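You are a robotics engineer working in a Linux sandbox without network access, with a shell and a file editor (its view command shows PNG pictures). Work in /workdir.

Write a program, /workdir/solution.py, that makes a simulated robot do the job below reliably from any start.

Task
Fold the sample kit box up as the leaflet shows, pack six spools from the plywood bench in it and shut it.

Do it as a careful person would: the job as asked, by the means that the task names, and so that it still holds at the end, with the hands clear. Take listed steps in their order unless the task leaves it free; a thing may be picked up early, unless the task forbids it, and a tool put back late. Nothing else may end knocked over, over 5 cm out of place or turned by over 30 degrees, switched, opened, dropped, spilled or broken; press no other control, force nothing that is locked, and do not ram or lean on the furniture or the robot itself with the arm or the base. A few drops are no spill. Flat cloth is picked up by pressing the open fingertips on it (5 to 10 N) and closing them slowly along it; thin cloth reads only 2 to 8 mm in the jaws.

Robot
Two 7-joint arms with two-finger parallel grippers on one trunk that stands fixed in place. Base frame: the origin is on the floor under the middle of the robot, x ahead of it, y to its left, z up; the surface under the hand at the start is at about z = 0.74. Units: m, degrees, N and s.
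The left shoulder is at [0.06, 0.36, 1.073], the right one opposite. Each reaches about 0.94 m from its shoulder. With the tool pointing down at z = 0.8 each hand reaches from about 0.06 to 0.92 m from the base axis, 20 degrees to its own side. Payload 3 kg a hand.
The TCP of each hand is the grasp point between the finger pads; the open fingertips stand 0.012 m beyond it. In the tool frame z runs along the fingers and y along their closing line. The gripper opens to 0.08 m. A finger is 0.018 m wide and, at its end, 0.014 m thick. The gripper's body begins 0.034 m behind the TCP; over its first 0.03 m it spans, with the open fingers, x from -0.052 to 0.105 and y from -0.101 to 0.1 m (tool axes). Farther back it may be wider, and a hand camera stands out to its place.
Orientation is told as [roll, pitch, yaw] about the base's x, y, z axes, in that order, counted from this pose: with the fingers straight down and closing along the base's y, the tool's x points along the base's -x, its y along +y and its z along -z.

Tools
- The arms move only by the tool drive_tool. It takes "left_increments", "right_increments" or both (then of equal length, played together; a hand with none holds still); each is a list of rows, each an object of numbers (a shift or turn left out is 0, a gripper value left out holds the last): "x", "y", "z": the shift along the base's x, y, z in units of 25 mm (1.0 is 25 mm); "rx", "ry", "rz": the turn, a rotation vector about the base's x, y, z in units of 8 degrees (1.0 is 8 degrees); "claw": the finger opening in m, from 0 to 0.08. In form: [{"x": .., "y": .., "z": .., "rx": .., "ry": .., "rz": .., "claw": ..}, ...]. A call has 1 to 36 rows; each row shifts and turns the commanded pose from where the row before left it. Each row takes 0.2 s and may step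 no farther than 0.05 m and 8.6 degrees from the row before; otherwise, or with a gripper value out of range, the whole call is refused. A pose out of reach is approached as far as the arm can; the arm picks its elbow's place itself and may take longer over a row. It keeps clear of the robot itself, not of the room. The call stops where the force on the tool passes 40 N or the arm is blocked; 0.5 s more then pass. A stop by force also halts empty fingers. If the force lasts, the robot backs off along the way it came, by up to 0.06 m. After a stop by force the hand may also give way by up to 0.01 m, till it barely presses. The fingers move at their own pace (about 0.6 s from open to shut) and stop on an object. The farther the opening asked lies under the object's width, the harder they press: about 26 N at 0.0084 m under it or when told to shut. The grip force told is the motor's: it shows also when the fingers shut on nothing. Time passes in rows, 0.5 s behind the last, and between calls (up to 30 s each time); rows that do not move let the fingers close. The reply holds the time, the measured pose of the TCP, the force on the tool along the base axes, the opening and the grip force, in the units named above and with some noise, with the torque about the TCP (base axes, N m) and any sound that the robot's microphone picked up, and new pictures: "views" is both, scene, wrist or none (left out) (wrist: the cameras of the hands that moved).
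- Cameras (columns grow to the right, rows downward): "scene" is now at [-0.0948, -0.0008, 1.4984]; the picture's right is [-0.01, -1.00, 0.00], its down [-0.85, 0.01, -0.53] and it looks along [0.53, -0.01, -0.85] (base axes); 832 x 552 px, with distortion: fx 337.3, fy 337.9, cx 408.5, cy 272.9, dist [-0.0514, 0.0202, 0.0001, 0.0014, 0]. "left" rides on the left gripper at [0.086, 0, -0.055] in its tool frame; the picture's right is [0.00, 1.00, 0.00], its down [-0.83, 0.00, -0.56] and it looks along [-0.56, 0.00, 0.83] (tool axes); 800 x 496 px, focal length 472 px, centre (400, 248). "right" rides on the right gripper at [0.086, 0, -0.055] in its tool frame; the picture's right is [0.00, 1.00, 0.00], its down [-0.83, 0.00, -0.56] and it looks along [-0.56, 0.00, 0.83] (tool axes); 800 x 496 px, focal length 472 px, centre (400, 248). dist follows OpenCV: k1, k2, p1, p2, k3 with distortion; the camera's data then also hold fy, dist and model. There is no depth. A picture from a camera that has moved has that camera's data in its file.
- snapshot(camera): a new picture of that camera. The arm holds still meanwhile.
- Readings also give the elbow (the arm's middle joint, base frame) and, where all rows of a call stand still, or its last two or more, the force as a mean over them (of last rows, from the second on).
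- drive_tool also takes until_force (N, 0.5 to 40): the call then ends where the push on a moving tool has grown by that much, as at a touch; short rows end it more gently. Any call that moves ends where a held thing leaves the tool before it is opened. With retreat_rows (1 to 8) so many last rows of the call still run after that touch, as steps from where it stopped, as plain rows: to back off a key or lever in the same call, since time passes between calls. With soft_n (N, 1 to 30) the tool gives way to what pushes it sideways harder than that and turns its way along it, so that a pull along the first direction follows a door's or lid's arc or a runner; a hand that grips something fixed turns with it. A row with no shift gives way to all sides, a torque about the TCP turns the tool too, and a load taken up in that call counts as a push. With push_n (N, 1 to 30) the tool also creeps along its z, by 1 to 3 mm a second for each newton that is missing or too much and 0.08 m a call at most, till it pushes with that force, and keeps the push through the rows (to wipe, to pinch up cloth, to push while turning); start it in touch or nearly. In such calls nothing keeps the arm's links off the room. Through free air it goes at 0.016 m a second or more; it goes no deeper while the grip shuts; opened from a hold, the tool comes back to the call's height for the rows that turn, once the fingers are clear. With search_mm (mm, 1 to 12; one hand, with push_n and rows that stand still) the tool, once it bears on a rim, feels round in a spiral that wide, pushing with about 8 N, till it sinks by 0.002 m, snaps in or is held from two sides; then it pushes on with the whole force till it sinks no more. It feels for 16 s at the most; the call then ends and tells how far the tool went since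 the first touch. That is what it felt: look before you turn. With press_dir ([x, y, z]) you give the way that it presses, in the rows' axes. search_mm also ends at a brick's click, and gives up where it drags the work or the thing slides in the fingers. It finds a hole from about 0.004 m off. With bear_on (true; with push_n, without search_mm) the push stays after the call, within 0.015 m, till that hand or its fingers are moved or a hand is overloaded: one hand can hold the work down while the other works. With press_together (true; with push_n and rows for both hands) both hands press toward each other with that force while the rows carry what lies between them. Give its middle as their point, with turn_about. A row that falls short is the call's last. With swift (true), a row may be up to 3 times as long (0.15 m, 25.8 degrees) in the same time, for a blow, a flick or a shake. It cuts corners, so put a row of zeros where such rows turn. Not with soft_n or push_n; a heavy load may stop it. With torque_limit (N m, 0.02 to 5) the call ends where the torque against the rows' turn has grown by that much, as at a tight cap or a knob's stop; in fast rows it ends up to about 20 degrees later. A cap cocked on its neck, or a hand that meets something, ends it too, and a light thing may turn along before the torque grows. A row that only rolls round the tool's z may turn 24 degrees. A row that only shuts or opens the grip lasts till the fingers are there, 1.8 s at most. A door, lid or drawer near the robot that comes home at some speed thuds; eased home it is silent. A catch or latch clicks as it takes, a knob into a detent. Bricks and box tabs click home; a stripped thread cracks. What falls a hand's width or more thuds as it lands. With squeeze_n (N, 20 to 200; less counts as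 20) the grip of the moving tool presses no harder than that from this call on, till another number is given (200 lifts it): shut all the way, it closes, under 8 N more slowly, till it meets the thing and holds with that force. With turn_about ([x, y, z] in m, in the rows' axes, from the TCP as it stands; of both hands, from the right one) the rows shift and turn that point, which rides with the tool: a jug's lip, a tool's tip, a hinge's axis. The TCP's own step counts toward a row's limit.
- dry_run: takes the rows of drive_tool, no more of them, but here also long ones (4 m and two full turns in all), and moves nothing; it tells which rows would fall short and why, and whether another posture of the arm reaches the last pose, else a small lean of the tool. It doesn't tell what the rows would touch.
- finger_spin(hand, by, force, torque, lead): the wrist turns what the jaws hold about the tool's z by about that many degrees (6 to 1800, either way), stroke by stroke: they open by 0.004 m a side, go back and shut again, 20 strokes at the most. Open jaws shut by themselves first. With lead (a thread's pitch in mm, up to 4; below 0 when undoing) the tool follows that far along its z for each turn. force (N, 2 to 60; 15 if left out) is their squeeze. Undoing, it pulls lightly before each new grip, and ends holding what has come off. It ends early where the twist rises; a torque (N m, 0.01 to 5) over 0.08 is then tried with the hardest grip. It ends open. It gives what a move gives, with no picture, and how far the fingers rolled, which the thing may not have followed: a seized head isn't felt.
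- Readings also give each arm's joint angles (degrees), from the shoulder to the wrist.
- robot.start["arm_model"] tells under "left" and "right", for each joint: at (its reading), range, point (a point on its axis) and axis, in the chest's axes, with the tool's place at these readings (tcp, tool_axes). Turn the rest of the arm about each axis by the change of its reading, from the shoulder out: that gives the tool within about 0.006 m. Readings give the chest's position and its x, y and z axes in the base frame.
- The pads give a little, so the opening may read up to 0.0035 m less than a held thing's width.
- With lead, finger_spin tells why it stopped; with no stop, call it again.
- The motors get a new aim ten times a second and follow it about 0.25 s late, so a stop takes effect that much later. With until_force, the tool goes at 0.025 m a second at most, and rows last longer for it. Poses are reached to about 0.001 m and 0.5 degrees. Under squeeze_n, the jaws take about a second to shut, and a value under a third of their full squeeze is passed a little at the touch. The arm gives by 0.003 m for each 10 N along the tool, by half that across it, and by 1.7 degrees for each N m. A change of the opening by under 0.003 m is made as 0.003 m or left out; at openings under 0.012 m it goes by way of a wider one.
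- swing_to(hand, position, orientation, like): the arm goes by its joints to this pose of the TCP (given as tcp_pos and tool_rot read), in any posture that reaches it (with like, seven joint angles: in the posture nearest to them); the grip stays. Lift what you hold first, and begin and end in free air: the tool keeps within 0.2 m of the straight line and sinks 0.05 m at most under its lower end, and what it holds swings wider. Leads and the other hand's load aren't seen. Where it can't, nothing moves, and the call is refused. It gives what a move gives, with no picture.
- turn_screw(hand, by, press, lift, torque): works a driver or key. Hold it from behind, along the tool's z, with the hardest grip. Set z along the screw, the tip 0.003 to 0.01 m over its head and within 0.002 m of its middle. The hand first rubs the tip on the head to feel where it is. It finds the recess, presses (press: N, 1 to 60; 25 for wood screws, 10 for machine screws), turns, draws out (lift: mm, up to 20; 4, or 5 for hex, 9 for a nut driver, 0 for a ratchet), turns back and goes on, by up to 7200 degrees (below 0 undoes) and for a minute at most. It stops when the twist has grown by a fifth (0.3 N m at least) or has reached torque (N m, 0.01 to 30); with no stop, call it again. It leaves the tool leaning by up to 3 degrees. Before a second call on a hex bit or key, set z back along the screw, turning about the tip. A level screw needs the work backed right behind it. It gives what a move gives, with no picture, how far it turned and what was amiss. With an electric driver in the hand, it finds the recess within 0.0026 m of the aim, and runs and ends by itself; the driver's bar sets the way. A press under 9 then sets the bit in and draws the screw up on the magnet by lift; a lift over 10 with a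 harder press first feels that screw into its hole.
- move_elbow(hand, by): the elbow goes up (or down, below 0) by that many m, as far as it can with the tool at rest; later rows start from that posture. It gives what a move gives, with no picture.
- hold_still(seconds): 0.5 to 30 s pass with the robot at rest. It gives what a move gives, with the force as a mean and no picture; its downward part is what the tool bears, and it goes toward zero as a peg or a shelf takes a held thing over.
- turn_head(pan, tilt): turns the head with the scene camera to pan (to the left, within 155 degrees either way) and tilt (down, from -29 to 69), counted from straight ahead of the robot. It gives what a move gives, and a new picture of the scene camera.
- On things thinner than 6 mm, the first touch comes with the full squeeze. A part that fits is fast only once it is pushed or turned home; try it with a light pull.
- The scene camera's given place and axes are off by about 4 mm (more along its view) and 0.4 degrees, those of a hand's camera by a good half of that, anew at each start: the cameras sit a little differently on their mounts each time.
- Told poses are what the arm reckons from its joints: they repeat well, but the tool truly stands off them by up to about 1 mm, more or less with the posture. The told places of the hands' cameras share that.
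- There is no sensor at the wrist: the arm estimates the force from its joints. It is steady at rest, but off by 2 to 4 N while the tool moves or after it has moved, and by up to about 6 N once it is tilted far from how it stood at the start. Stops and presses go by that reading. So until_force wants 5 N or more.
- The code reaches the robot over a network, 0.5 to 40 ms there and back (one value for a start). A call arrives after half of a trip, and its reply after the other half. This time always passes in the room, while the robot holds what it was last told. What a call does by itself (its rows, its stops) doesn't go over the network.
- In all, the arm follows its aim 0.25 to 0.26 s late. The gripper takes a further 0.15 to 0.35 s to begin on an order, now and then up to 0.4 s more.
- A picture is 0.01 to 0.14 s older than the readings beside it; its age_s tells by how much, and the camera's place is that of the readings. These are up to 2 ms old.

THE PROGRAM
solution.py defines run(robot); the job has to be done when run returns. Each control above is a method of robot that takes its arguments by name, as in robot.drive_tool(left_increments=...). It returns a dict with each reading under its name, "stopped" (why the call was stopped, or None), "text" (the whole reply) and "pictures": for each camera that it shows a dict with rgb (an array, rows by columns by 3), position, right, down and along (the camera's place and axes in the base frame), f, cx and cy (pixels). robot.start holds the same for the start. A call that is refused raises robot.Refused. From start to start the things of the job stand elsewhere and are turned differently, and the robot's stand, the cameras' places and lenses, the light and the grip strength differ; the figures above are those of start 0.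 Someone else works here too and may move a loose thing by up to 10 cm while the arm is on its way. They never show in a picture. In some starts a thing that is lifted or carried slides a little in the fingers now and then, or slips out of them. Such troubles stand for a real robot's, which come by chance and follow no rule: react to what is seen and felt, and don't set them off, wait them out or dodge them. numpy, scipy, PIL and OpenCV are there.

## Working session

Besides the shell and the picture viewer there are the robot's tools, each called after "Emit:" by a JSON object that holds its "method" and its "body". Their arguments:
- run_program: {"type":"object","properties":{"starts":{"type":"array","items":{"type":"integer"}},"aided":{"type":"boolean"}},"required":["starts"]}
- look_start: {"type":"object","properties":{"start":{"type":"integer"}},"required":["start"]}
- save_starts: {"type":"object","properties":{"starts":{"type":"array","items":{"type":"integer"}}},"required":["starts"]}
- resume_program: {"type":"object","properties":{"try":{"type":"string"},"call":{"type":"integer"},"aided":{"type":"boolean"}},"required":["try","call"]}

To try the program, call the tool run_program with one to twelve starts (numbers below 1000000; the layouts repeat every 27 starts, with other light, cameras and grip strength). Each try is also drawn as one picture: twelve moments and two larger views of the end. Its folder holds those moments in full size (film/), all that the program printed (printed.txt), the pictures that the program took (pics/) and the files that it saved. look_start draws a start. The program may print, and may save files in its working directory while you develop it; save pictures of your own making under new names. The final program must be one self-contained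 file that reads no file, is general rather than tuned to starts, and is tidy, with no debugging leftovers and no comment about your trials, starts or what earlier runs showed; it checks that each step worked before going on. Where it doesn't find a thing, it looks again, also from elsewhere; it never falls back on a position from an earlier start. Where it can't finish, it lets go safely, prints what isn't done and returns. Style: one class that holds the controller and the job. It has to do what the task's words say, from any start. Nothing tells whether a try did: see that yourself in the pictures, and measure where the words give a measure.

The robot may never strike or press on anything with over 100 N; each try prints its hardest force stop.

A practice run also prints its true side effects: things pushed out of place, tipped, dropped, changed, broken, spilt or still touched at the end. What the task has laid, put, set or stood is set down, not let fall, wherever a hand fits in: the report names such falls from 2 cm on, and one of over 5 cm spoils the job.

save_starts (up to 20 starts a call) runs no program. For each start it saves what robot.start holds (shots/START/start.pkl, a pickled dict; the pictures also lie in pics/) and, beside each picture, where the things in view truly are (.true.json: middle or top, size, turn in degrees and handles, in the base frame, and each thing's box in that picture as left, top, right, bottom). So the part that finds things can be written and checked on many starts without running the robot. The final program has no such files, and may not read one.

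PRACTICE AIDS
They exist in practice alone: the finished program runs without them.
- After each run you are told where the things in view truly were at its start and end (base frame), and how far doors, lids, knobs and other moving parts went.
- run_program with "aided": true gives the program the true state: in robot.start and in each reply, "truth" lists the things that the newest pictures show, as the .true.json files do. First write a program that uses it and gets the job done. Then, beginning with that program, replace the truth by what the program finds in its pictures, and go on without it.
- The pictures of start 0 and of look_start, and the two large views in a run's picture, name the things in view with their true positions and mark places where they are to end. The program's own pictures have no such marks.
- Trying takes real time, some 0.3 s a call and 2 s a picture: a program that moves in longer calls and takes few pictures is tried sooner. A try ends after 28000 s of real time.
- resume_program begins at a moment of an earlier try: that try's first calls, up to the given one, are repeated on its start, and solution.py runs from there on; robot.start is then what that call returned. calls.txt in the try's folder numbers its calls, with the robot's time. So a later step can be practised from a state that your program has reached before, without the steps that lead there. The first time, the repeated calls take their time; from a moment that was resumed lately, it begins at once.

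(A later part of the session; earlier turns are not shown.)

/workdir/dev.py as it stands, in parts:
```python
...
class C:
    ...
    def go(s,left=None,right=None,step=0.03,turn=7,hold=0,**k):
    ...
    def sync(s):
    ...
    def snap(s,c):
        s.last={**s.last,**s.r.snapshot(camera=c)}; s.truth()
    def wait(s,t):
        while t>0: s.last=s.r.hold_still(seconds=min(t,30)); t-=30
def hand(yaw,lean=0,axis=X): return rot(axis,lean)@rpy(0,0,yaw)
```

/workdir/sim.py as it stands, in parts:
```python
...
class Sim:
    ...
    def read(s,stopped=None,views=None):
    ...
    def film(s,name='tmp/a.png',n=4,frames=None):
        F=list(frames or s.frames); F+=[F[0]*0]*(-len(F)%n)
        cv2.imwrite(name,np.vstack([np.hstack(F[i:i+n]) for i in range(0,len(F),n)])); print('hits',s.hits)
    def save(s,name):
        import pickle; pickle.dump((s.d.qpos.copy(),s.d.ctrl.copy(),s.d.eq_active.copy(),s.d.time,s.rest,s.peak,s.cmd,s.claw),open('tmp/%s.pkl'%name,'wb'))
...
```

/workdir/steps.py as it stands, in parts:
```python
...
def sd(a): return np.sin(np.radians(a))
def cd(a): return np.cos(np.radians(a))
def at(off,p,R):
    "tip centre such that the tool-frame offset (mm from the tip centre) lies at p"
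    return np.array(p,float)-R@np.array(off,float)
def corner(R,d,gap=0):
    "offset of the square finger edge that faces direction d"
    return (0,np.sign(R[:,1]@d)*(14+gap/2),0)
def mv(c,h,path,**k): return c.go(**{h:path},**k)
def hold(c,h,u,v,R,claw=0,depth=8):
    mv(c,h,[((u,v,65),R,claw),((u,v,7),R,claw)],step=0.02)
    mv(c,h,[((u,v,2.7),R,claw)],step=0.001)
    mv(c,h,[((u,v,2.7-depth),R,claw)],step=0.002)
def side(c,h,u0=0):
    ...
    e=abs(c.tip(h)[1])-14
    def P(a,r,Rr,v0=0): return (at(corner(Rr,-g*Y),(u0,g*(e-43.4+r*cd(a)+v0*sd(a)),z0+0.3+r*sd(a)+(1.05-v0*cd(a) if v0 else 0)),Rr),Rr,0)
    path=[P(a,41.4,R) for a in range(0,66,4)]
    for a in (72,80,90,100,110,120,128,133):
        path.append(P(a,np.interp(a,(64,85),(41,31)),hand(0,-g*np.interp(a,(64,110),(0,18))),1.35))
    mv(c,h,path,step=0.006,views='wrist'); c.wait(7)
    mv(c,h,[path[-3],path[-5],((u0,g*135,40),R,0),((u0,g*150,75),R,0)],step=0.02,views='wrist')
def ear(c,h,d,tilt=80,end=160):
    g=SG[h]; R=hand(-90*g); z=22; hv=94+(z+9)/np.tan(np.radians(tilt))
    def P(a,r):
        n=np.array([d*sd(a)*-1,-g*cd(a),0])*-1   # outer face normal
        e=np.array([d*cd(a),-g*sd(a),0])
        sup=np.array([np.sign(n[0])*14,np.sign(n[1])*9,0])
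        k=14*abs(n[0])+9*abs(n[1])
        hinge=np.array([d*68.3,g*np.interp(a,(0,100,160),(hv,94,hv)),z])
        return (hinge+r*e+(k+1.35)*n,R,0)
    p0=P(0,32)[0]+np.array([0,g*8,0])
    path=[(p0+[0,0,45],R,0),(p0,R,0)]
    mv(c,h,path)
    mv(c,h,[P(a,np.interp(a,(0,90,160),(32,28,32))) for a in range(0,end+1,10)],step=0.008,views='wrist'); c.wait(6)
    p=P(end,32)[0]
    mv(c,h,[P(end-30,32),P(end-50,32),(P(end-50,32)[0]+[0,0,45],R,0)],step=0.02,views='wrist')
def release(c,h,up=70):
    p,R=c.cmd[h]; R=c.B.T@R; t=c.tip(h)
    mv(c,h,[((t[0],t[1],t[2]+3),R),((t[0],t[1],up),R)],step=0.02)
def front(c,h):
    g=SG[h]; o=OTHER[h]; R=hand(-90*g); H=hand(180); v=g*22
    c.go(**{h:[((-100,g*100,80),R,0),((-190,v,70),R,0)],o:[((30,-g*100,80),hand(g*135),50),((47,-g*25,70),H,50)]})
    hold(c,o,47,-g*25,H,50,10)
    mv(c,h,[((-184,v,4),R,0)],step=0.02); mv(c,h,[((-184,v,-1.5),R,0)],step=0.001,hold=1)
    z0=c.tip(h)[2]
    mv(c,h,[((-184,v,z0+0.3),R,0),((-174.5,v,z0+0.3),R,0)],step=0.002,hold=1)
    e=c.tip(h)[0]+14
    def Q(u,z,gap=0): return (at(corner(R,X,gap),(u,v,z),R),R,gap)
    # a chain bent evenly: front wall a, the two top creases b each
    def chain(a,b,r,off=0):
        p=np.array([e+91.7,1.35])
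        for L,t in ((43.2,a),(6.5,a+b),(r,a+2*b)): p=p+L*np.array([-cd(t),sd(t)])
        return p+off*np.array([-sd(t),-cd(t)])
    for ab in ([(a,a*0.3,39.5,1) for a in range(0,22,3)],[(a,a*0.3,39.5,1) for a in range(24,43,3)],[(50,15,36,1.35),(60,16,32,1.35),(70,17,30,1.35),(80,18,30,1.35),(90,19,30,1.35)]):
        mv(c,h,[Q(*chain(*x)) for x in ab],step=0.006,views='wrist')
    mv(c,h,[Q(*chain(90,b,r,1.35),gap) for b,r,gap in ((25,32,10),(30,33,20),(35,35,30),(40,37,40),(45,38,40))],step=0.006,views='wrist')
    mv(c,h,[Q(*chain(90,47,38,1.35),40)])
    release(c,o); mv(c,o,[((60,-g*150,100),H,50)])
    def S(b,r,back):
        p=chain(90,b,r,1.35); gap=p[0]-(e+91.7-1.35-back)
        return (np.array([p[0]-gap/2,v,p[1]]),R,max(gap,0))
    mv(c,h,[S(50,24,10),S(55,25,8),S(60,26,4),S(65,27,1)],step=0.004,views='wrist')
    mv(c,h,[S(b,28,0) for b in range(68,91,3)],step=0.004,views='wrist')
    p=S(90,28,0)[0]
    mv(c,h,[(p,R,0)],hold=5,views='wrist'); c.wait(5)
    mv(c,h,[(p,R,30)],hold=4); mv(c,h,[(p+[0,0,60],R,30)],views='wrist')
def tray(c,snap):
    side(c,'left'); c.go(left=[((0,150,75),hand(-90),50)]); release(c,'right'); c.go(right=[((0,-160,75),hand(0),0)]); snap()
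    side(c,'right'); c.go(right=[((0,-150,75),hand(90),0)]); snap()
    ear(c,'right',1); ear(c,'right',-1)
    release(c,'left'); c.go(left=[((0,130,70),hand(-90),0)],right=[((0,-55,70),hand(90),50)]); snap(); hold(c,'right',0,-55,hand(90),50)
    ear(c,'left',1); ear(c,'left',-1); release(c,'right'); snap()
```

View /workdir/tmp/a.png

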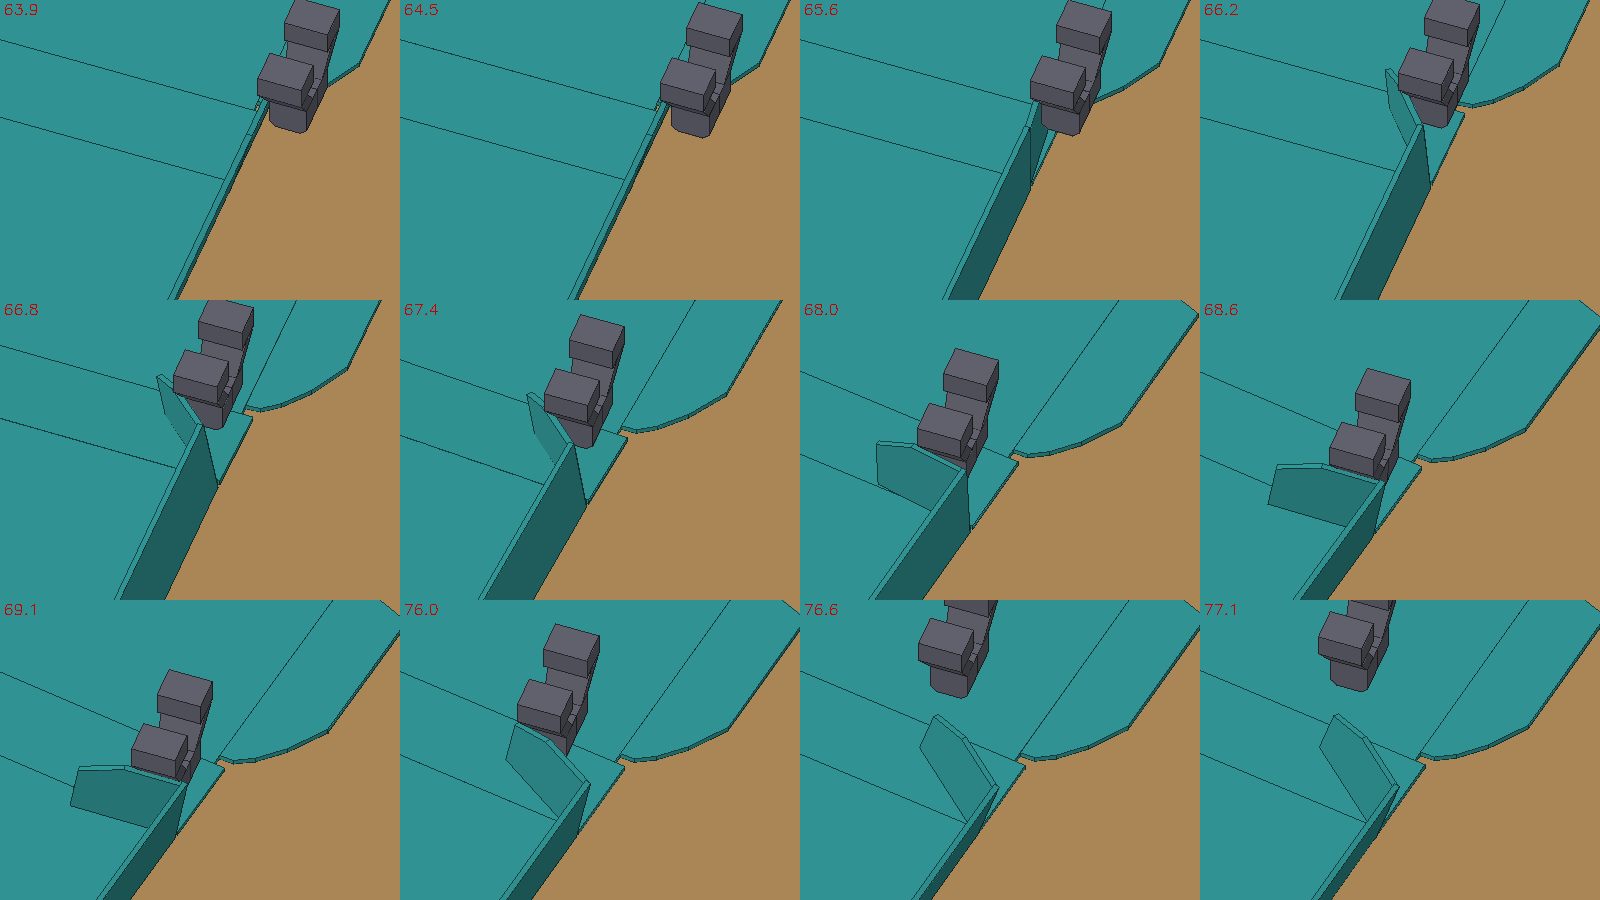

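```bash
cd /workdir && python3 - <<'EOF'
s=open('steps.py').read()
a=s.index('def ear('); b=s.index('def release(')
s=s[:a]+'''def ear(c,h,d,end=148):
    g=SG[h]; r=40 if d>0 else 45; z=26
    def P(a,claw,dv=0,dz=0):
        return (np.array([d*(68.3+r*cd(a)),g*(94+dv-r*sd(a)),z+dz]),hand(-g*(a if d>0 else 180-a)),claw)
    mv(c,h,[P(0,30,4,45),P(0,30,4)])
    mv(c,h,[P(0,14,2),P(0,0)],hold=3)
    mv(c,h,[P(a,0) for a in np.linspace(0,end,20)[1:]],turn=8.5,views='wrist'); c.wait(5)
    mv(c,h,[P(a,0) for a in np.linspace(end,96,8)[1:]]+[P(96,16)],turn=8.5,hold=2)
    mv(c,h,[P(96,16,0,45)],views='wrist')
'''+s[b:]
s=s.replace("c.go(right=[((0,-150,75),hand(90),0)]); snap()","snap()")
s=s.replace("c.go(left=[((0,130,70),hand(-90),0)],right=[((0,-55,70),hand(90),50)]); snap(); hold(c,'right',0,-55,hand(90),50)","c.go(left=[((40,130,70),hand(-45),0)],right=[((0,-60,70),hand(90),50)]); snap(); hold(c,'right',0,-60,hand(90),50)")
s=s.replace("-g*48","-g*55")
open('steps.py','w').write(s)
EOF
cat > t1.py <<'EOF'
from sim import *
exec(open('dev.py').read()); exec(open('steps.py').read())
s=Sim(); c=C(s)
tray(c,c.sync); s.save('ears'); s.frames=[]; s.view=(-90,5); s.zoom=1500; s.at=(-60,0,60); s.hide=True
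front(c,'left'); s.save('front'); s.film()
EOF
time python3 t1.py | grep -v '^t'
```

```text
    BOX [0.3949, -0.0227, 0.7413] -84.14 t0.0, ls=128.9
    BOX [0.3948, -0.0224, 0.7413] -84.13 t0.0, ls=76.2
    BOX [0.3945, -0.0214, 0.7413] -84.19 t0.0, ls=76.0, rs=128.6
    BOX [0.3945, -0.0218, 0.7413] -84.2 t0.0, ls=76.1, rs=76.1
    BOX [0.3923, -0.02, 0.7413] -82.86 t0.0, ls=74.6, rbe=147.9, rs=84.7
    BOX [0.3928, -0.0211, 0.7413] -83.2 t0.0, ls=74.4, rbe=85.1, rs=74.2
    BOX [0.3945, -0.0152, 0.7413] -85.91 t0.0, ls=74.8, rbe=84.3, rfe=152.0, rs=82.9
    BOX [0.3936, -0.0177, 0.7413] -84.65 t0.0, ls=75.4, rbe=84.2, rfe=87.5, rs=74.3
    BOX [0.3925, -0.0202, 0.7413] -85.09 t0.0, lbe=148.3, lfe=0.6, ls=87.0, rbe=84.5, rfe=88.2, rs=79.3
    BOX [0.3937, -0.0189, 0.7413] -85.5 t0.0, lbe=84.9, lfe=0.6, ls=74.6, rbe=84.4, rfe=87.3, rs=78.0
    BOX [0.3926, -0.0206, 0.7413] -85.32 t0.0, lbe=85.0, lfe=149.3, ls=87.3, rbe=85.1, rfe=80.2, rs=78.8
    BOX [0.3923, -0.0201, 0.7413] -85.6 t0.0, lbe=85.0, lfe=85.4, ls=74.4, rbe=85.0, rfe=80.8, rs=78.5
    BOX [0.393, -0.0206, 0.7413] -85.5 t0.0, FW=19.1, IN=7.7, TOP=8.9, lbe=85.1, lfe=85.3, ls=74.6, rbe=85.1, rfe=87.0, rs=76.1
    BOX [0.393, -0.0201, 0.7412] -85.65 t0.0, FW=43.5, IN=10.4, TOP=12.3, lbe=85.1, lfe=85.3, ls=74.7, rbe=85.1, rfe=87.0, rs=76.0
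    BOX [0.3965, -0.02, 0.7413] -86.52 t0.1, FW=79.2, IN=10.3, TOP=31.3, lbe=85.1, lfe=86.2, ls=74.9, rbe=76.0, rfe=87.1, rs=76.7
    BOX [0.3977, -0.0206, 0.7412] -86.43 t0.1, FW=84.9, IN=16.6, TOP=47.4, lbe=85.2, lfe=93.4, ls=76.8, rbe=81.1, rfe=92.8, rs=77.4
    BOX [0.3989, -0.0211, 0.7413] -85.97 t0.0, FW=85.4, IN=59.6, TOP=71.7, lbe=85.4, lfe=89.0, ls=87.5, rbe=85.0, rfe=88.9, rs=87.5
    BOX [0.3948, -0.0216, 0.7413] -85.65 t0.1, FW=88.5, IN=84.5, TOP=90.0, lbe=85.2, lfe=89.8, ls=88.9, rbe=84.8, rfe=89.8, rs=88.8
   click
    BOX [0.3945, -0.0215, 0.7413] -85.57 t0.1, FW=88.7, IN=90.5, TOP=90.7, lbe=85.1, lfe=89.7, ls=89.0, rbe=84.8, rfe=89.6, rs=89.1
    BOX [0.3929, -0.0214, 0.7413] -85.49 t0.0, FW=88.2, IN=83.0, TOP=83.3, lbe=85.1, lfe=89.3, ls=88.7, rbe=84.7, rfe=89.3, rs=88.7
hits {('left_body', 'right_body'): 64.1, ('left_wrist', 'right_body'): 64.7, ('left_conn', 'right_body'): 65.1, ('rfe', 'right_body'): 99.5, ('rbe', 'right_body'): 100.6, ('left_body', 'right_wrist'): 107.0, ('left_body', 'right_conn'): 107.4, ('FLAP', 'leaflet'): 162.2}
real	0m51.231s
user	0m51.215s
sys	0m0.116s
```

View /workdir/tmp/a.png

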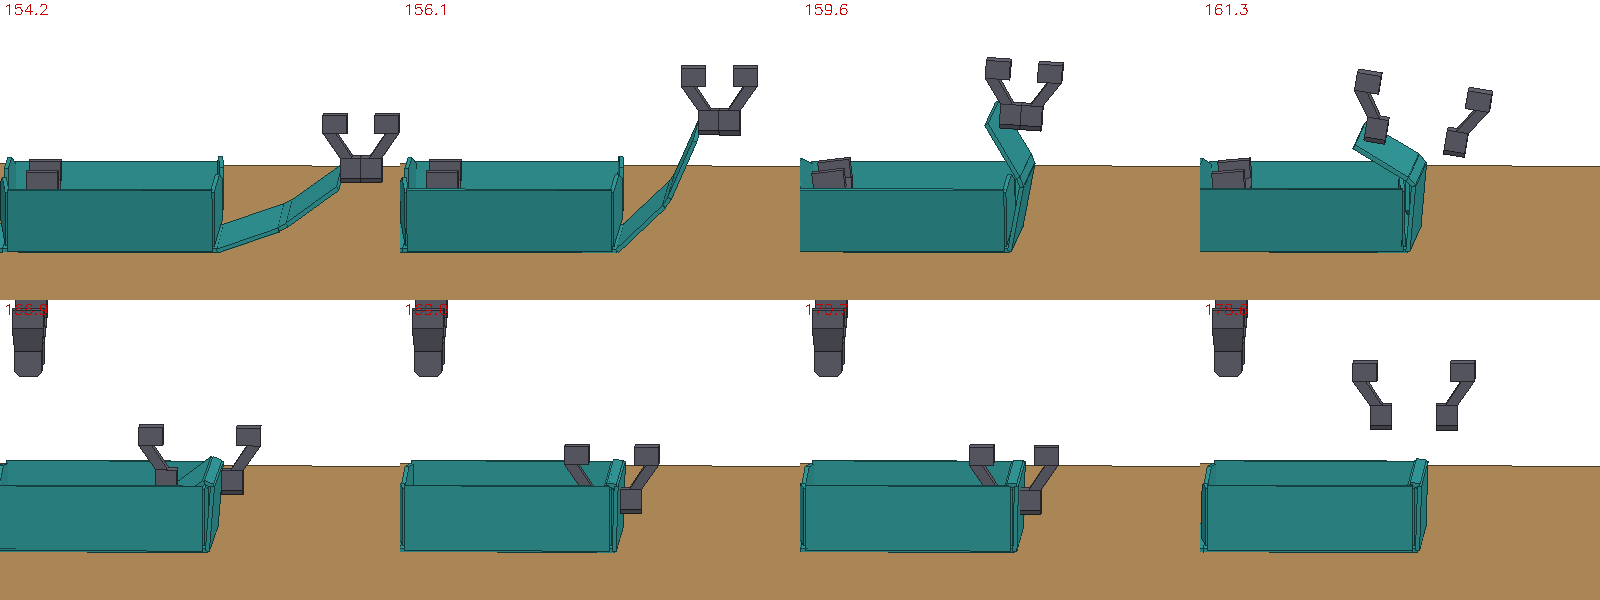

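```bash
cd /workdir && python3 - <<'EOF'
s=open('steps.py').read()
a=s.index('def tray(')
s=s[:a]+'''def tray(c,snap):
    side(c,'left'); c.go(left=[((0,150,75),hand(-90),50)]); release(c,'right'); c.go(right=[((0,-160,75),hand(0),0)]); snap()
    side(c,'right'); release(c,'left'); c.go(left=[((172,68,70),hand(-90),50)]); snap(); hold(c,'left',172,68,hand(-90),50,6)
    ear(c,'right',1); ear(c,'right',-1)
    release(c,'left'); c.go(left=[((120,160,70),hand(-90),0),((100,160,70),hand(0),0)],right=[((40,-100,70),hand(90),50),((172,-68,70),hand(90),50)]); snap(); hold(c,'right',172,-68,hand(90),50,6)
    ear(c,'left',1); ear(c,'left',-1); release(c,'right'); snap()
'''
s=s.replace("""c.go(**{h:[((-100,g*100,80),R,0),((-190,v,70),R,0)],o:[((30,-g*100,80),hand(g*135),50),((47,-g*25,70),H,50)]})
    hold(c,o,47,-g*25,H,50,10)""","""c.go(**{h:[((-150,g*100,80),R,0),((-190,v,70),R,0)],o:[((100,-g*80,80),hand(g*135),50),((50,-g*28,70),H,50)]})
    hold(c,o,50,-g*28,H,50,10)""")
s=s.replace("""[(50,15,36,1.35),(60,16,32,1.35),(70,17,30,1.35),(80,18,30,1.35),(90,19,30,1.35)]):
        mv(c,h,[Q(*chain(*x)) for x in ab],step=0.006,views='wrist')
    mv(c,h,[Q(*chain(90,b,r,1.35),gap) for b,r,gap in ((25,32,10),(30,33,20),(35,35,30),(40,37,40),(45,38,40))],step=0.006,views='wrist')
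    mv(c,h,[Q(*chain(90,47,38,1.35),40)])
    release(c,o); mv(c,o,[((60,-g*150,100),H,50)])""","""[(50,15,36,1.35),(60,16,32,1.35),(66,16,30,1.35)]):
        mv(c,h,[Q(*chain(*x)) for x in ab],step=0.006,views='both')
    p=chain(66,16,30,1.35)
    mv(c,h,[Q(*p,gap) for gap in range(8,81,8)])
    mv(c,h,[Q(*chain(a,b,r,1.35),80) for a,b,r in ((75,17,30),(85,18,30),(90,20,30),(90,25,30),(90,30,30),(90,33,30))],step=0.005,views='both')
    release(c,o); mv(c,o,[((80,-g*150,100),H,50)])
    mv(c,h,[Q(*chain(90,b,r,1.35),gap) for b,r,gap in ((36,32,72),(39,34,64),(42,36,56),(45,38,48),(46,38,40))],step=0.005,views='both')""")
open('steps.py','w').write(s)
EOF
cat > t1.py <<'EOF'
from sim import *
exec(open('dev.py').read()); exec(open('steps.py').read())
s=Sim(); c=C(s)
tray(c,c.sync); s.save('ears'); s.frames=[]; s.view=(-90,5); s.zoom=1500; s.at=(-60,0,60); s.hide=True
front(c,'left'); s.save('front'); s.film()
EOF
time python3 t1.py | grep -v '^t' | tail -11
cat > e.py <<'EOF'
def run(robot):
    c=C(robot)
    def snap(): c.snap('scene'); c.sync()
    c.go(left=[((0,200,150),hand(0),0)],right=[((0,-200,150),hand(90),0)])
    tray(c,snap); front(c,'left'); c.go(left=[((0,150,150),hand(-90),0)],views='both')
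EOF
cat dev.py steps.py e.py > solution.py
```

```text
    BOX [0.3946, -0.0219, 0.7414] -84.2 t0.0, lbe=84.9, lfe=84.6, ls=74.4, rbe=84.8, rfe=84.5, rs=74.3
    BOX [0.3949, -0.0217, 0.7413] -84.22 t0.0, FW=17.9, IN=8.6, TOP=10.2, lbe=84.9, lfe=84.5, ls=74.9, rbe=84.0, rfe=84.4, rs=74.5
    BOX [0.3948, -0.0217, 0.7412] -84.23 t0.0, FW=42.2, IN=11.3, TOP=13.8, lbe=84.9, lfe=84.5, ls=75.1, rbe=83.6, rfe=84.4, rs=74.5
    BOX [0.3944, -0.0217, 0.7413] -84.24 t0.0, FW=16.6, IN=4.4, TOP=11.6, lbe=84.9, lfe=84.5, ls=75.2, rbe=83.5, rfe=84.4, rs=74.5
    BOX [0.3943, -0.0217, 0.7413] -84.34 t0.0, FW=17.6, IN=4.6, TOP=11.9, lbe=84.9, lfe=84.6, ls=75.1, rbe=81.7, rfe=84.4, rs=74.9
    BOX [0.3943, -0.0217, 0.7413] -84.34 t0.0, FW=17.1, IN=4.6, TOP=11.8, lbe=84.8, lfe=84.7, ls=75.1, rbe=83.7, rfe=84.5, rs=74.9
    BOX [0.3943, -0.0217, 0.7413] -84.34 t0.0, FW=16.9, IN=4.6, TOP=11.8, lbe=84.8, lfe=84.7, ls=75.1, rbe=83.6, rfe=84.5, rs=74.9
    BOX [0.3943, -0.0217, 0.7413] -84.34 t0.0, FW=16.7, IN=4.6, TOP=11.8, lbe=84.8, lfe=84.7, ls=75.0, rbe=83.6, rfe=84.5, rs=74.9
    BOX [0.3943, -0.0217, 0.7413] -84.34 t0.0, FW=16.6, IN=4.6, TOP=11.8, lbe=84.8, lfe=84.7, ls=75.0, rbe=83.6, rfe=84.5, rs=74.9
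    BOX [0.3943, -0.0217, 0.7413] -84.34 t0.0, FW=16.4, IN=4.6, TOP=11.8, lbe=84.7, lfe=84.8, ls=75.0, rbe=83.6, rfe=84.6, rs=74.8
hits {('rbe', 'right_body'): 151.9, ('left_body', 'right_wrist'): 171.1}
real	0m50.061s
user	0m49.966s
sys	0m0.144s
```

```bash
cd /workdir && python3 - <<'EOF'
s=open('steps.py').read()
s=s.replace("""    def P(a,r,Rr,v0=0): return (at(corner(Rr,-g*Y),(u0,g*(e-43.4+r*cd(a)+v0*sd(a)),z0+0.3+r*sd(a)+(1.05-v0*cd(a) if v0 else 0)),Rr),Rr,0)
    path=[P(a,41.4,R) for a in range(0,66,4)]
    for a in (72,80,90,100,110,120,128,133):
        path.append(P(a,np.interp(a,(64,85),(41,31)),hand(0,-g*np.interp(a,(64,110),(0,18))),1.35))
""","""    def P(a,r,Rr,off=1.35,dz=0): return (at(corner(Rr,-g*Y),(u0,g*(e-43.4+r*cd(a)+off*sd(a)),z0+1.35+r*sd(a)-off*cd(a)+dz),Rr),Rr,0)
    mv(c,h,[P(a,41.4,R,1.2) for a in range(4,37,4)],step=0.004,views='wrist')
    mv(c,h,[P(24,45,R),P(12,46,R),P(3,46,R)],step=0.01,views='wrist')
    path=[P(a,42.4,R,dz=-np.interp(a,(12,50,80),(7,5,9))) for a in range(12,81,6)]
    for a in (90,100,110,120,128,133):
        path.append(P(a,32,hand(0,-g*np.interp(a,(80,120),(0,18)))))
""")
s=s.replace("""    for ab in ([(a,a*0.3,39.5,1) for a in range(0,22,3)],[(a,a*0.3,39.5,1) for a in range(24,43,3)],[(50,15,36,1.35),(60,16,32,1.35),(66,16,30,1.35)]):
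        mv(c,h,[Q(*chain(*x)) for x in ab],step=0.006,views='both')
""","""    mv(c,h,[Q(*chain(a,a*0.4,39.5,1.2)) for a in range(2,19,2)],step=0.005,views='both')
    mv(c,h,[Q(*chain(a,a*0.4,46,1.2)) for a in (14,8,2)],step=0.02,views='both')
    mv(c,h,[Q(*(chain(a,min(a*0.4,16),40,1.35)-[0,np.interp(a,(8,40,60),(8,6,9))])) for a in range(8,61,4)],step=0.008,views='both')
""")
open('steps.py','w').write(s)
EOF
time python3 t1.py | grep -v '^t' | cut -c1-170; cat dev.py steps.py e.py > solution.py
```

```text
    BOX [0.3951, -0.0226, 0.7413] -84.2 t0.0, ls=35.8
    BOX [0.395, -0.0225, 0.7413] -84.2 t0.0, ls=12.3
    BOX [0.395, -0.0224, 0.7413] -84.18 t0.0, ls=129.5
    BOX [0.395, -0.0222, 0.7413] -84.17 t0.0, ls=76.4
    BOX [0.3948, -0.0213, 0.7413] -84.19 t0.0, ls=76.3, rs=36.0
    BOX [0.3948, -0.0216, 0.7413] -84.19 t0.0, ls=76.3, rs=12.3
    BOX [0.3949, -0.0216, 0.7413] -84.18 t0.0, ls=76.4, rs=129.4
    BOX [0.3949, -0.0219, 0.7413] -84.18 t0.0, ls=76.5, rs=76.4
    BOX [0.3948, -0.0218, 0.7414] -84.19 t0.0, ls=76.5, rbe=147.8, rs=89.9
    BOX [0.3949, -0.0219, 0.7414] -84.18 t0.0, ls=76.5, rbe=84.9, rs=74.6
    BOX [0.395, -0.0219, 0.7414] -84.16 t0.0, ls=76.5, rbe=84.9, rfe=147.8, rs=89.9
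    BOX [0.3949, -0.0219, 0.7414] -84.18 t0.0, ls=76.5, rbe=84.9, rfe=84.5, rs=74.7
    BOX [0.3948, -0.0219, 0.7415] -84.18 t0.1, lbe=147.8, ls=89.7, rbe=84.9, rfe=84.6, rs=74.7
    BOX [0.3949, -0.0219, 0.7414] -84.18 t0.0, lbe=84.8, ls=74.6, rbe=84.8, rfe=84.6, rs=74.7
    BOX [0.395, -0.0219, 0.7414] -84.18 t0.0, lbe=84.8, lfe=147.8, ls=89.9, rbe=84.8, rfe=84.6, rs=74.7
    BOX [0.3949, -0.0219, 0.7414] -84.18 t0.0, lbe=84.8, lfe=84.5, ls=74.7, rbe=84.8, rfe=84.6, rs=74.7
    BOX [0.3954, -0.0217, 0.7413] -84.2 t0.0, FW=15.8, IN=8.7, TOP=9.9, lbe=84.8, lfe=84.6, ls=75.0, rbe=84.4, rfe=84.6, rs=74.9
    BOX [0.3951, -0.0217, 0.7413] -84.19 t0.0, FW=4.0, IN=2.1, TOP=2.3, lbe=84.8, lfe=84.6, ls=74.9, rbe=84.4, rfe=84.6, rs=74.8
    BOX [0.3951, -0.0222, 0.7413] -84.21 t0.0, FW=46.3, IN=12.2, TOP=44.0, lbe=84.8, lfe=84.5, ls=74.8, rbe=84.0, rfe=84.6, rs=75.3
    BOX [0.3951, -0.0221, 0.7412] -84.22 t0.0, FW=79.0, IN=21.2, TOP=54.6, lbe=84.9, lfe=90.6, ls=76.3, rbe=83.7, rfe=90.6, rs=76.4
    BOX [0.4021, -0.0212, 0.7413] -84.46 t0.0, FW=80.8, IN=43.6, TOP=53.9, lbe=84.8, lfe=100.9, ls=80.5, rbe=83.8, rfe=101.3, rs=80.5
    BOX [0.4019, -0.0209, 0.7413] -84.4 t0.0, FW=83.6, IN=58.0, TOP=73.8, lbe=84.8, lfe=89.0, ls=89.3, rbe=83.7, rfe=88.9, rs=89.2
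    BOX [0.3971, -0.0215, 0.7413] -84.14 t0.1, FW=88.4, IN=84.5, TOP=89.8, lbe=84.7, lfe=89.8, ls=88.9, rbe=83.6, rfe=89.8, rs=88.9
   click
    BOX [0.3969, -0.0214, 0.7413] -84.12 t0.0, FW=88.8, IN=90.2, TOP=91.1, lbe=84.7, lfe=89.8, ls=89.1, rbe=83.6, rfe=89.4, rs=89.2
    BOX [0.3953, -0.0213, 0.7413] -84.06 t0.0, FW=88.2, IN=83.0, TOP=83.4, lbe=84.7, lfe=89.3, ls=88.7, rbe=83.6, rfe=89.3, rs=88.7
hits {('rbe', 'right_body'): 156.5, ('left_body', 'right_wrist'): 177.2, ('FLAP', 'leaflet'): 178.1}
real	1m5.148s
user	1m4.599s
sys	0m0.228s
```

```bash
cd /workdir && python3 - <<'EOF'
s=open('steps.py').read()
s=s.replace("v=g*22","v=g*36")
s=s.replace("(90,30,30),(90,33,30))]","(90,30,30),(90,35,30),(90,40,30),(90,44,30))]")
s=s.replace("((36,32,72),(39,34,64),(42,36,56),(45,38,48),(46,38,40))","((44,32,72),(45,34,64),(46,36,56),(47,38,48),(48,38,40))")
open('steps.py','w').write(s)
EOF
cat dev.py steps.py e.py > solution.py
```

```text
(no output)
```

Emit:
{"method": "run_program", "body": {"starts": [0], "aided": true}}

```text
start 0: the program ran to its end; ended at 202 s after 89 calls; force stops 2, the hardest at 40 N; side effects: none; picture: runs/010_start0/film.png
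truly, at the start (base frame, m): sample kit box middle [0.395, -0.022, 0.741], turned -84.0 degrees; spool middle [0.489, 0.175, 0.752], turned -54.0 degrees; sample kit box inside top [0.397, -0.022, 0.743], turned -84.0 degrees; spool middle [0.514, -0.206, 0.752], turned 40.0 degrees; spool middle [0.347, -0.218, 0.752], turned -11.0 degrees; spool middle [0.319, 0.225, 0.752], turned -96.0 degrees; spool middle [0.241, 0.185, 0.752], turned -72.0 degrees; spool middle [0.353, -0.297, 0.752], turned 38.0 degrees; sample kit box left lid wing middle [0.568, 0.102, 0.741], turned to 0.0 degrees (shut 90.0, open 0.0); sample kit box left back ear middle [0.476, 0.102, 0.741], turned to 0.0 degrees (shut 90.0, open 0.0); sample kit box right lid wing middle [0.589, -0.109, 0.741], turned to 0.0 degrees (shut 90.0, open 0.0); sample kit box right back ear middle [0.499, -0.128, 0.741], turned to 0.0 degrees (shut 90.0, open 0.0); sample kit box left side middle [0.383, 0.093, 0.741], turned to 0.0 degrees (shut 90.0, open 0.0); sample kit box lid middle [0.576, -0.004, 0.741], turned to 0.0 degrees (shut 90.0, open 0.0); sample kit box back wall middle [0.488, -0.013, 0.741], turned to -0.0 degrees (shut 90.0, open 0.0); sample kit box right side middle [0.407, -0.137, 0.741], turned to 0.0 degrees (shut 90.0, open 0.0)
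truly, at the end (base frame, m): sample kit box middle [0.391, -0.04, 0.741], turned -87.0 degrees; spool middle [0.489, 0.175, 0.752], turned -54.0 degrees; sample kit box inside top [0.393, -0.04, 0.743], turned -87.0 degrees; spool middle [0.514, -0.206, 0.752], turned 40.0 degrees; spool middle [0.347, -0.218, 0.752], turned -11.0 degrees; spool middle [0.319, 0.225, 0.752], turned -96.0 degrees; spool middle [0.241, 0.185, 0.752], turned -72.0 degrees; spool middle [0.353, -0.297, 0.752], turned 38.0 degrees; sample kit box right back ear middle [0.49, -0.15, 0.742], turned to 0.0 degrees (shut 90.0, open 0.0); sample kit box right lid wing middle [0.581, -0.135, 0.742], turned to 0.3 degrees (shut 90.0, open 0.0); sample kit box right side middle [0.398, -0.155, 0.742], turned to 1.0 degrees (shut 90.0, open 0.0); sample kit box back wall middle [0.484, -0.034, 0.741], turned to 0.0 degrees (shut 90.0, open 0.0); sample kit box left side middle [0.384, 0.075, 0.742], turned to 0.1 degrees (shut 90.0, open 0.0); sample kit box left front ear middle [0.289, 0.07, 0.742], turned to 0.0 degrees (shut 90.0, open 0.0); sample kit box lid middle [0.572, -0.029, 0.741], turned to -0.0 degrees (shut 90.0, open 0.0); sample kit box left back ear middle [0.477, 0.081, 0.742], turned to 0.1 degrees (shut 90.0, open 0.0)
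truly, parts that move: sample kit box left lid wing turns from 90 (shut) to 0 (open) degrees: 0 at the start, 0 to 0.2 on the way, 0.2 at the end; sample kit box left back ear turns from 90 (shut) to 0 (open) degrees: 0 at the start, 0 to 0.1 on the way, 0.1 at the end; sample kit box right lid wing turns from 90 (shut) to 0 (open) degrees: 0 at the start, 0 to 0.4 on the way, 0.3 at the end; sample kit box right back ear turns from 90 (shut) to 0 (open) degrees: 0 at the start, 0 to 0.1 on the way, 0 at the end; sample kit box left side turns from 90 (shut) to 0 (open) degrees: 0 at the start, 0 to 13.8 on the way, 0.1 at the end; sample kit box lid turns from 90 (shut) to 0 (open) degrees: 0 at the start, 0 to 0.1 on the way, -0 at the end; sample kit box back wall turns from 90 (shut) to 0 (open) degrees: -0 at the start, -0.1 to 0.9 on the way, 0 at the end; sample kit box right side turns from 90 (shut) to 0 (open) degrees: 0 at the start, 0 to 3.2 on the way, 1 at the end
.8  51.1   8.2] F[-0.1  1.8  0.9] o16.0
t152.1 l tip[-46.9  51.2  53. ] F[1.2 1.2 0. ] o16.0
    BOX [0.397, -0.028, 0.742] -84.0 t0
t153.8 r tip[174.9 -68.8  78.6] F[-0.9 -0.2 -0.6] o49.9
    BOX [0.397, -0.028, 0.742] -84.0 t0
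t157.1 l tip[-173.2   37.7   52.1] F[ 2.3  1.6 -0.8] o0.0 r tip[ 51.4 -28.2  77.8] F[-0.1 -0.5  0.3] o49.9
t158.4 r tip[ 51.4 -28.7  15.3] F[-0.  -0.4 -0.8] o49.9
t159.9 r tip[ 51.6 -28.4  10.9] F[-0.8  0.2 -0.4] o49.9
t161.6 r tip[ 52. -28.   3.] F[-2.3 -1.3  4. ] o49.9
STOP stopped in row 4 (left hand): the force on the tool passed its limit at 40 N (the readings are from after the stop); the commanded pose is now the measured one
t163.0 l tip[-167.9   38.2    3.3] F[0.8 1.  3.5] o0.0
t167.1 l tip[-180.9   36.5    2.9] F[ 7.2  5.1 16.2] o0.6
t169.4 l tip[-173.9   36.4    3.2] F[0.3 1.3 3.4] o0.0
t171.7 l tip[-162.1   36.8   36.8] F[-0.7  2.4 -0.7] o0.0
    BOX [0.391, -0.04, 0.741] -87.0 t0, rs=1.0
t172.8 l tip[-176.6   36.2    4.1] F[0.9 1.7 1.2] o0.0
    BOX [0.391, -0.04, 0.741] -87.0 t0, rs=1.0
t177.6 l tip[-122.3   36.6   70.2] F[0.2 1.3 0.6] o0.0 left hand out of reach, approached as far as the arm can: row 21 (row 21: the arm would meet the other arm; short by 0.006 m and 0.0 degrees)
    BOX [0.391, -0.04, 0.741] -87.0 t0, rs=1.0
t178.8 l tip[-122.3   36.7   70.2] F[0.1 1.2 0.6] o8.0 left hand out of reach, approached as far as the arm can: row 1 (row 1: the arm would meet the other arm; short by 0.004 m and 0.0 degrees)
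t180.3 l tip[-122.3   36.7   70.2] F[0.1 1.3 0.6] o79.7 left hand out of reach, approached as far as the arm can: row 1 (row 1: the arm would meet the other arm; short by 0.004 m and 0.0 degrees)
    BOX [0.391, -0.04, 0.741] -87.0 t0, rs=1.0
t181.8 r tip[ 53.8 -27.7  79.9] F[-0.3  0.4 -1.2] o49.9
t183.3 r tip[  82.2 -149.4  110.4] F[-2.2 -0.1  0. ] o49.9
t185.6 l tip[-94.3  36.4  64.9] F[ 0.2  1.6 -0.5] o39.7
    BOX [0.391, -0.04, 0.741] -87.0 t0, rs=1.0
t187.6 l tip[-90.4  36.   50. ] F[0.7 1.8 1.5] o30.1
    BOX [0.391, -0.04, 0.741] -87.0 t0, rs=1.0
t189.7 l tip[-98.5  36.7  35.3] F[ 1.4  2.9 -0.7] o9.9
    BOX [0.391, -0.04, 0.741] -87.0 t0, rs=1.0
t191.8 l tip[-99.7  36.8  35.5] F[1.6 2.5 0.1] o0.0
    BOX [0.391, -0.04, 0.741] -87.0 t0, rs=1.0
t199.2 l tip[-99.6  36.3  35.6] F[1.7 1.6 1.4] o30.1
t200.3 l tip[-100.1   36.9   95.5] F[1.2 1.1 0.7] o30.1
    BOX [0.391, -0.04, 0.741] -87.0 t0, rs=1.0
t202.1 l tip[-34.9 150.3 168.1] F[ 0.5  0.6 -0.3] o0.0
    BOX [0.391, -0.04, 0.741] -87.0 t0, rs=1.0
```

```bash
cd /workdir; d=$(ls -d runs/* | tail -1); cut -c1-150 $d/printed.txt | head -75
```

```text
t3.4 l tip[ -0.2 199.5 150.3] F[1.6 1.1 0.2] o0.0 r tip[   0.6 -200.   150.7] F[-0.8 -0.1 -0.7] o0.0
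t5.1 l tip[ -0.3 159.5  69.9] F[-0.5  0.8  1. ] o0.0 r tip[  0.3 -54.9  65.9] F[-0.3 -1.6 -0.1] o50.6
t6.4 r tip[  0.9 -54.9   7.1] F[0.2 0.4 0.2] o50.6
t7.9 r tip[  1.3 -55.3   3.1] F[0.  0.4 0.9] o50.6
t9.4 r tip[  1.4 -55.3   2.8] F[-5.6 -4.  22.6] o50.6
t10.7 l tip[  0.2 156.4   4.1] F[0.5 1.2 1.1] o0.0
STOP stopped in row 7 (left hand): the force on the tool passed its limit at 40 N (the readings are from after the stop); the commanded pose is now th
t12.5 l tip[ -0.2 155.6   0.6] F[ 1.3  1.7 -0.2] o9.9
t14.2 l tip[  0.2 148.4   0.6] F[ 1.8  2.1 -0.4] o0.0
t16.5 l tip[ -0.1 142.4  23.5] F[ 2.1 10.5 -1.6] o0.0
    BOX [0.396, -0.027, 0.747] -84.0 t3, BW=0.9, ls=13.8, rs=3.2
t17.6 l tip[  0.5 151.    2.2] F[1.8 0.1 1.2] o0.0
    BOX [0.396, -0.027, 0.741] -84.0 t0, rs=1.1
t22.0 l tip[ 0.5 83.2 21.7] F[2.7 2.1 2. ] o0.0
    BOX [0.396, -0.027, 0.741] -84.0 t0, rs=1.1
t31.4 l tip[ -0.2 150.4  74.6] F[1.2 0.9 0.1] o0.0
    BOX [0.396, -0.027, 0.741] -84.0 t0, rs=1.1
t34.5 l tip[ -0.1 150.2  74. ] F[1.2 0.8 0. ] o50.2
t36.0 r tip[  3.6 -55.8  78.2] F[ 0.1 -0.  -2. ] o50.6
t39.2 r tip[   2.4 -159.5   83. ] F[-0.6  0.1 -0.7] o0.0
    BOX [0.396, -0.027, 0.741] -84.0 t0, rs=1.1
t40.5 l tip[ 0.5 55.2 64.6] F[1.2 2.9 1.5] o50.2 r tip[   1.8 -159.8   78.1] F[-0.2 -1.2 -0.1] o0.0
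t41.8 l tip[-0.3 55.4  6.4] F[0.5 1.7 0.6] o50.2
t43.3 l tip[ 0.1 55.5  3.3] F[0.4 2.3 3.7] o50.2
t44.8 l tip[ 0.1 55.5  3.1] F[-3.9  8.4 25.1] o50.2
t46.1 r tip[   0.7 -155.7   12. ] F[-0.8 -0.1  0. ] o0.0
t48.0 r tip[   1.3 -156.1    6.6] F[ 0.   1.1 -0.2] o0.0
t50.6 r tip[   1.2 -148.3   15. ] F[-0.5 -0.1 -1.5] o0.0
t52.9 r tip[   1.7 -138.4   39.6] F[ 0.4 -0.6 -0.7] o0.0
    BOX [0.397, -0.028, 0.741] -84.0 t0, rs=1.1
t54.0 r tip[   1.9 -150.9   17.9] F[ 0.3  1.2 -0.8] o0.0
    BOX [0.397, -0.028, 0.741] -84.0 t0, rs=1.1
t58.4 r tip[  2.2 -83.8  36.5] F[-0.5  0.3  0.6] o0.0
    BOX [0.397, -0.028, 0.741] -84.0 t0, rs=1.1
t67.8 r tip[   1.2 -149.9   83. ] F[-0.6  0.4 -0.4] o0.0
    BOX [0.397, -0.028, 0.741] -84.0 t0, rs=1.1
t69.3 l tip[ 1.3 54.8 69.5] F[1.4 0.5 0.3] o50.2
t71.0 l tip[171.7  68.3  68.8] F[0.2 0.4 0.8] o50.2
    BOX [0.397, -0.028, 0.741] -84.0 t0, rs=1.1
t72.4 l tip[172.7  68.9   6.6] F[0.2 1.3 1.8] o50.2
t73.9 l tip[173.   68.5   3.3] F[-0.2  1.8  5.6] o49.9
t75.2 l tip[173.   68.5   3.2] F[-2.6  4.4 17.5] o49.9
t77.1 r tip[109.9 -97.4  34.6] F[-0.4  1.2 -0.5] o30.1
t78.6 r tip[110.1 -93.9  34.2] F[0.  1.  0.1] o0.0
t82.9 r tip[ 35.5 -72.6  34. ] F[ 0.6 -1.3 -0.3] o0.0
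    BOX [0.397, -0.028, 0.742] -84.0 t0, rs=1.1
t91.3 r tip[ 65.6 -54.3  34.3] F[-1.  -0.3 -0.9] o16.0
t92.2 r tip[ 65.6 -54.4  78.9] F[-1.   0.1 -0.6] o16.0
    BOX [0.397, -0.028, 0.742] -84.0 t0, rs=1.0
t95.6 r tip[-111.8  -98.4   34.8] F[-0.9 -0.2  1. ] o30.1
t97.2 r tip[-111.7  -94.4   34.5] F[-0.6 -0.8 -0.7] o0.0
t101.5 r tip[-28.  -70.7  34.7] F[-0.2  1.3 -0.7] o0.0
    BOX [0.397, -0.028, 0.742] -84.0 t0, rs=1.0
t109.9 r tip[-61.7 -49.9  34.8] F[-0.2 -0.5 -0.1] o16.0
t110.8 r tip[-62.6 -50.2  78.8] F[-0.4  0.3 -0.5] o16.0
    BOX [0.397, -0.028, 0.742] -84.0 t0, rs=1.0
t112.3 l tip[173.3  69.2  68.6] F[ 0.9  1.8 -0.1] o50.2
t116.2 l tip[100.3 159.5  69.1] F[1.2 2.4 0.5] o0.0 r tip[173.6 -68.8  77.5] F[0.4 0.7 0. ] o49.9
    BOX [0.397, -0.028, 0.742] -84.0 t0
t117.6 r tip[173.5 -67.9  15.5] F[-1.1  0.4  0. ] o49.9
t119.1 r tip[173.5 -68.3  10.5] F[-1.5 -0.1  0.2] o49.9
t120.4 r tip[173.7 -68.3   5.2] F[-0.2 -0.3 -0.2] o49.9
t121.9 l tip[107.8  97.9  25. ] F[0.8 1.4 1.1] o30.1
t123.4 l tip[108.8  93.7  25. ] F[1.3 2.2 1.2] o0.0
t125.9 l tip[81.3 56.1 24.9] F[1.  0.7 0.7] o0.0 left hand out of reach, approached as far as the arm can: row 10 (row 10: the arm would meet the othe
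    BOX [0.397, -0.028, 0.742] -84.0 t0
t132.2 l tip[81.3 56.1 24.9] F[0.9 0.7 0.8] o0.0 left hand out of reach, approached as far as the arm can: row 1 (row 1: the arm would meet the other 
t133.4 l tip[81.2 56.  53.4] F[0.8 1.5 0.4] o16.0 left hand out of reach, approached as far as the arm can: row 2 (row 2: the arm would meet the other
    BOX [0.397, -0.028, 0.742] -84.0 t0
t137.1 l tip[-96.5  99.4   8.5] F[2.3 1.4 1. ] o30.1
t138.6 l tip[-96.6  95.8   8.2] F[1.  2.  1.4] o0.0
t142.9 l tip[-13.   72.4   8.3] F[ 0.1  1.2 -0.4] o0.0
    BOX [0.397, -0.028, 0.742] -84.0 t0
t151.2 l tip[-46.8  51.1   8.2] F[-0.1  1.8  0.9] o16.0
t152.1 l tip[-46.9  51.2  53. ] F[1.2 1.2 0. ] o16.0
```

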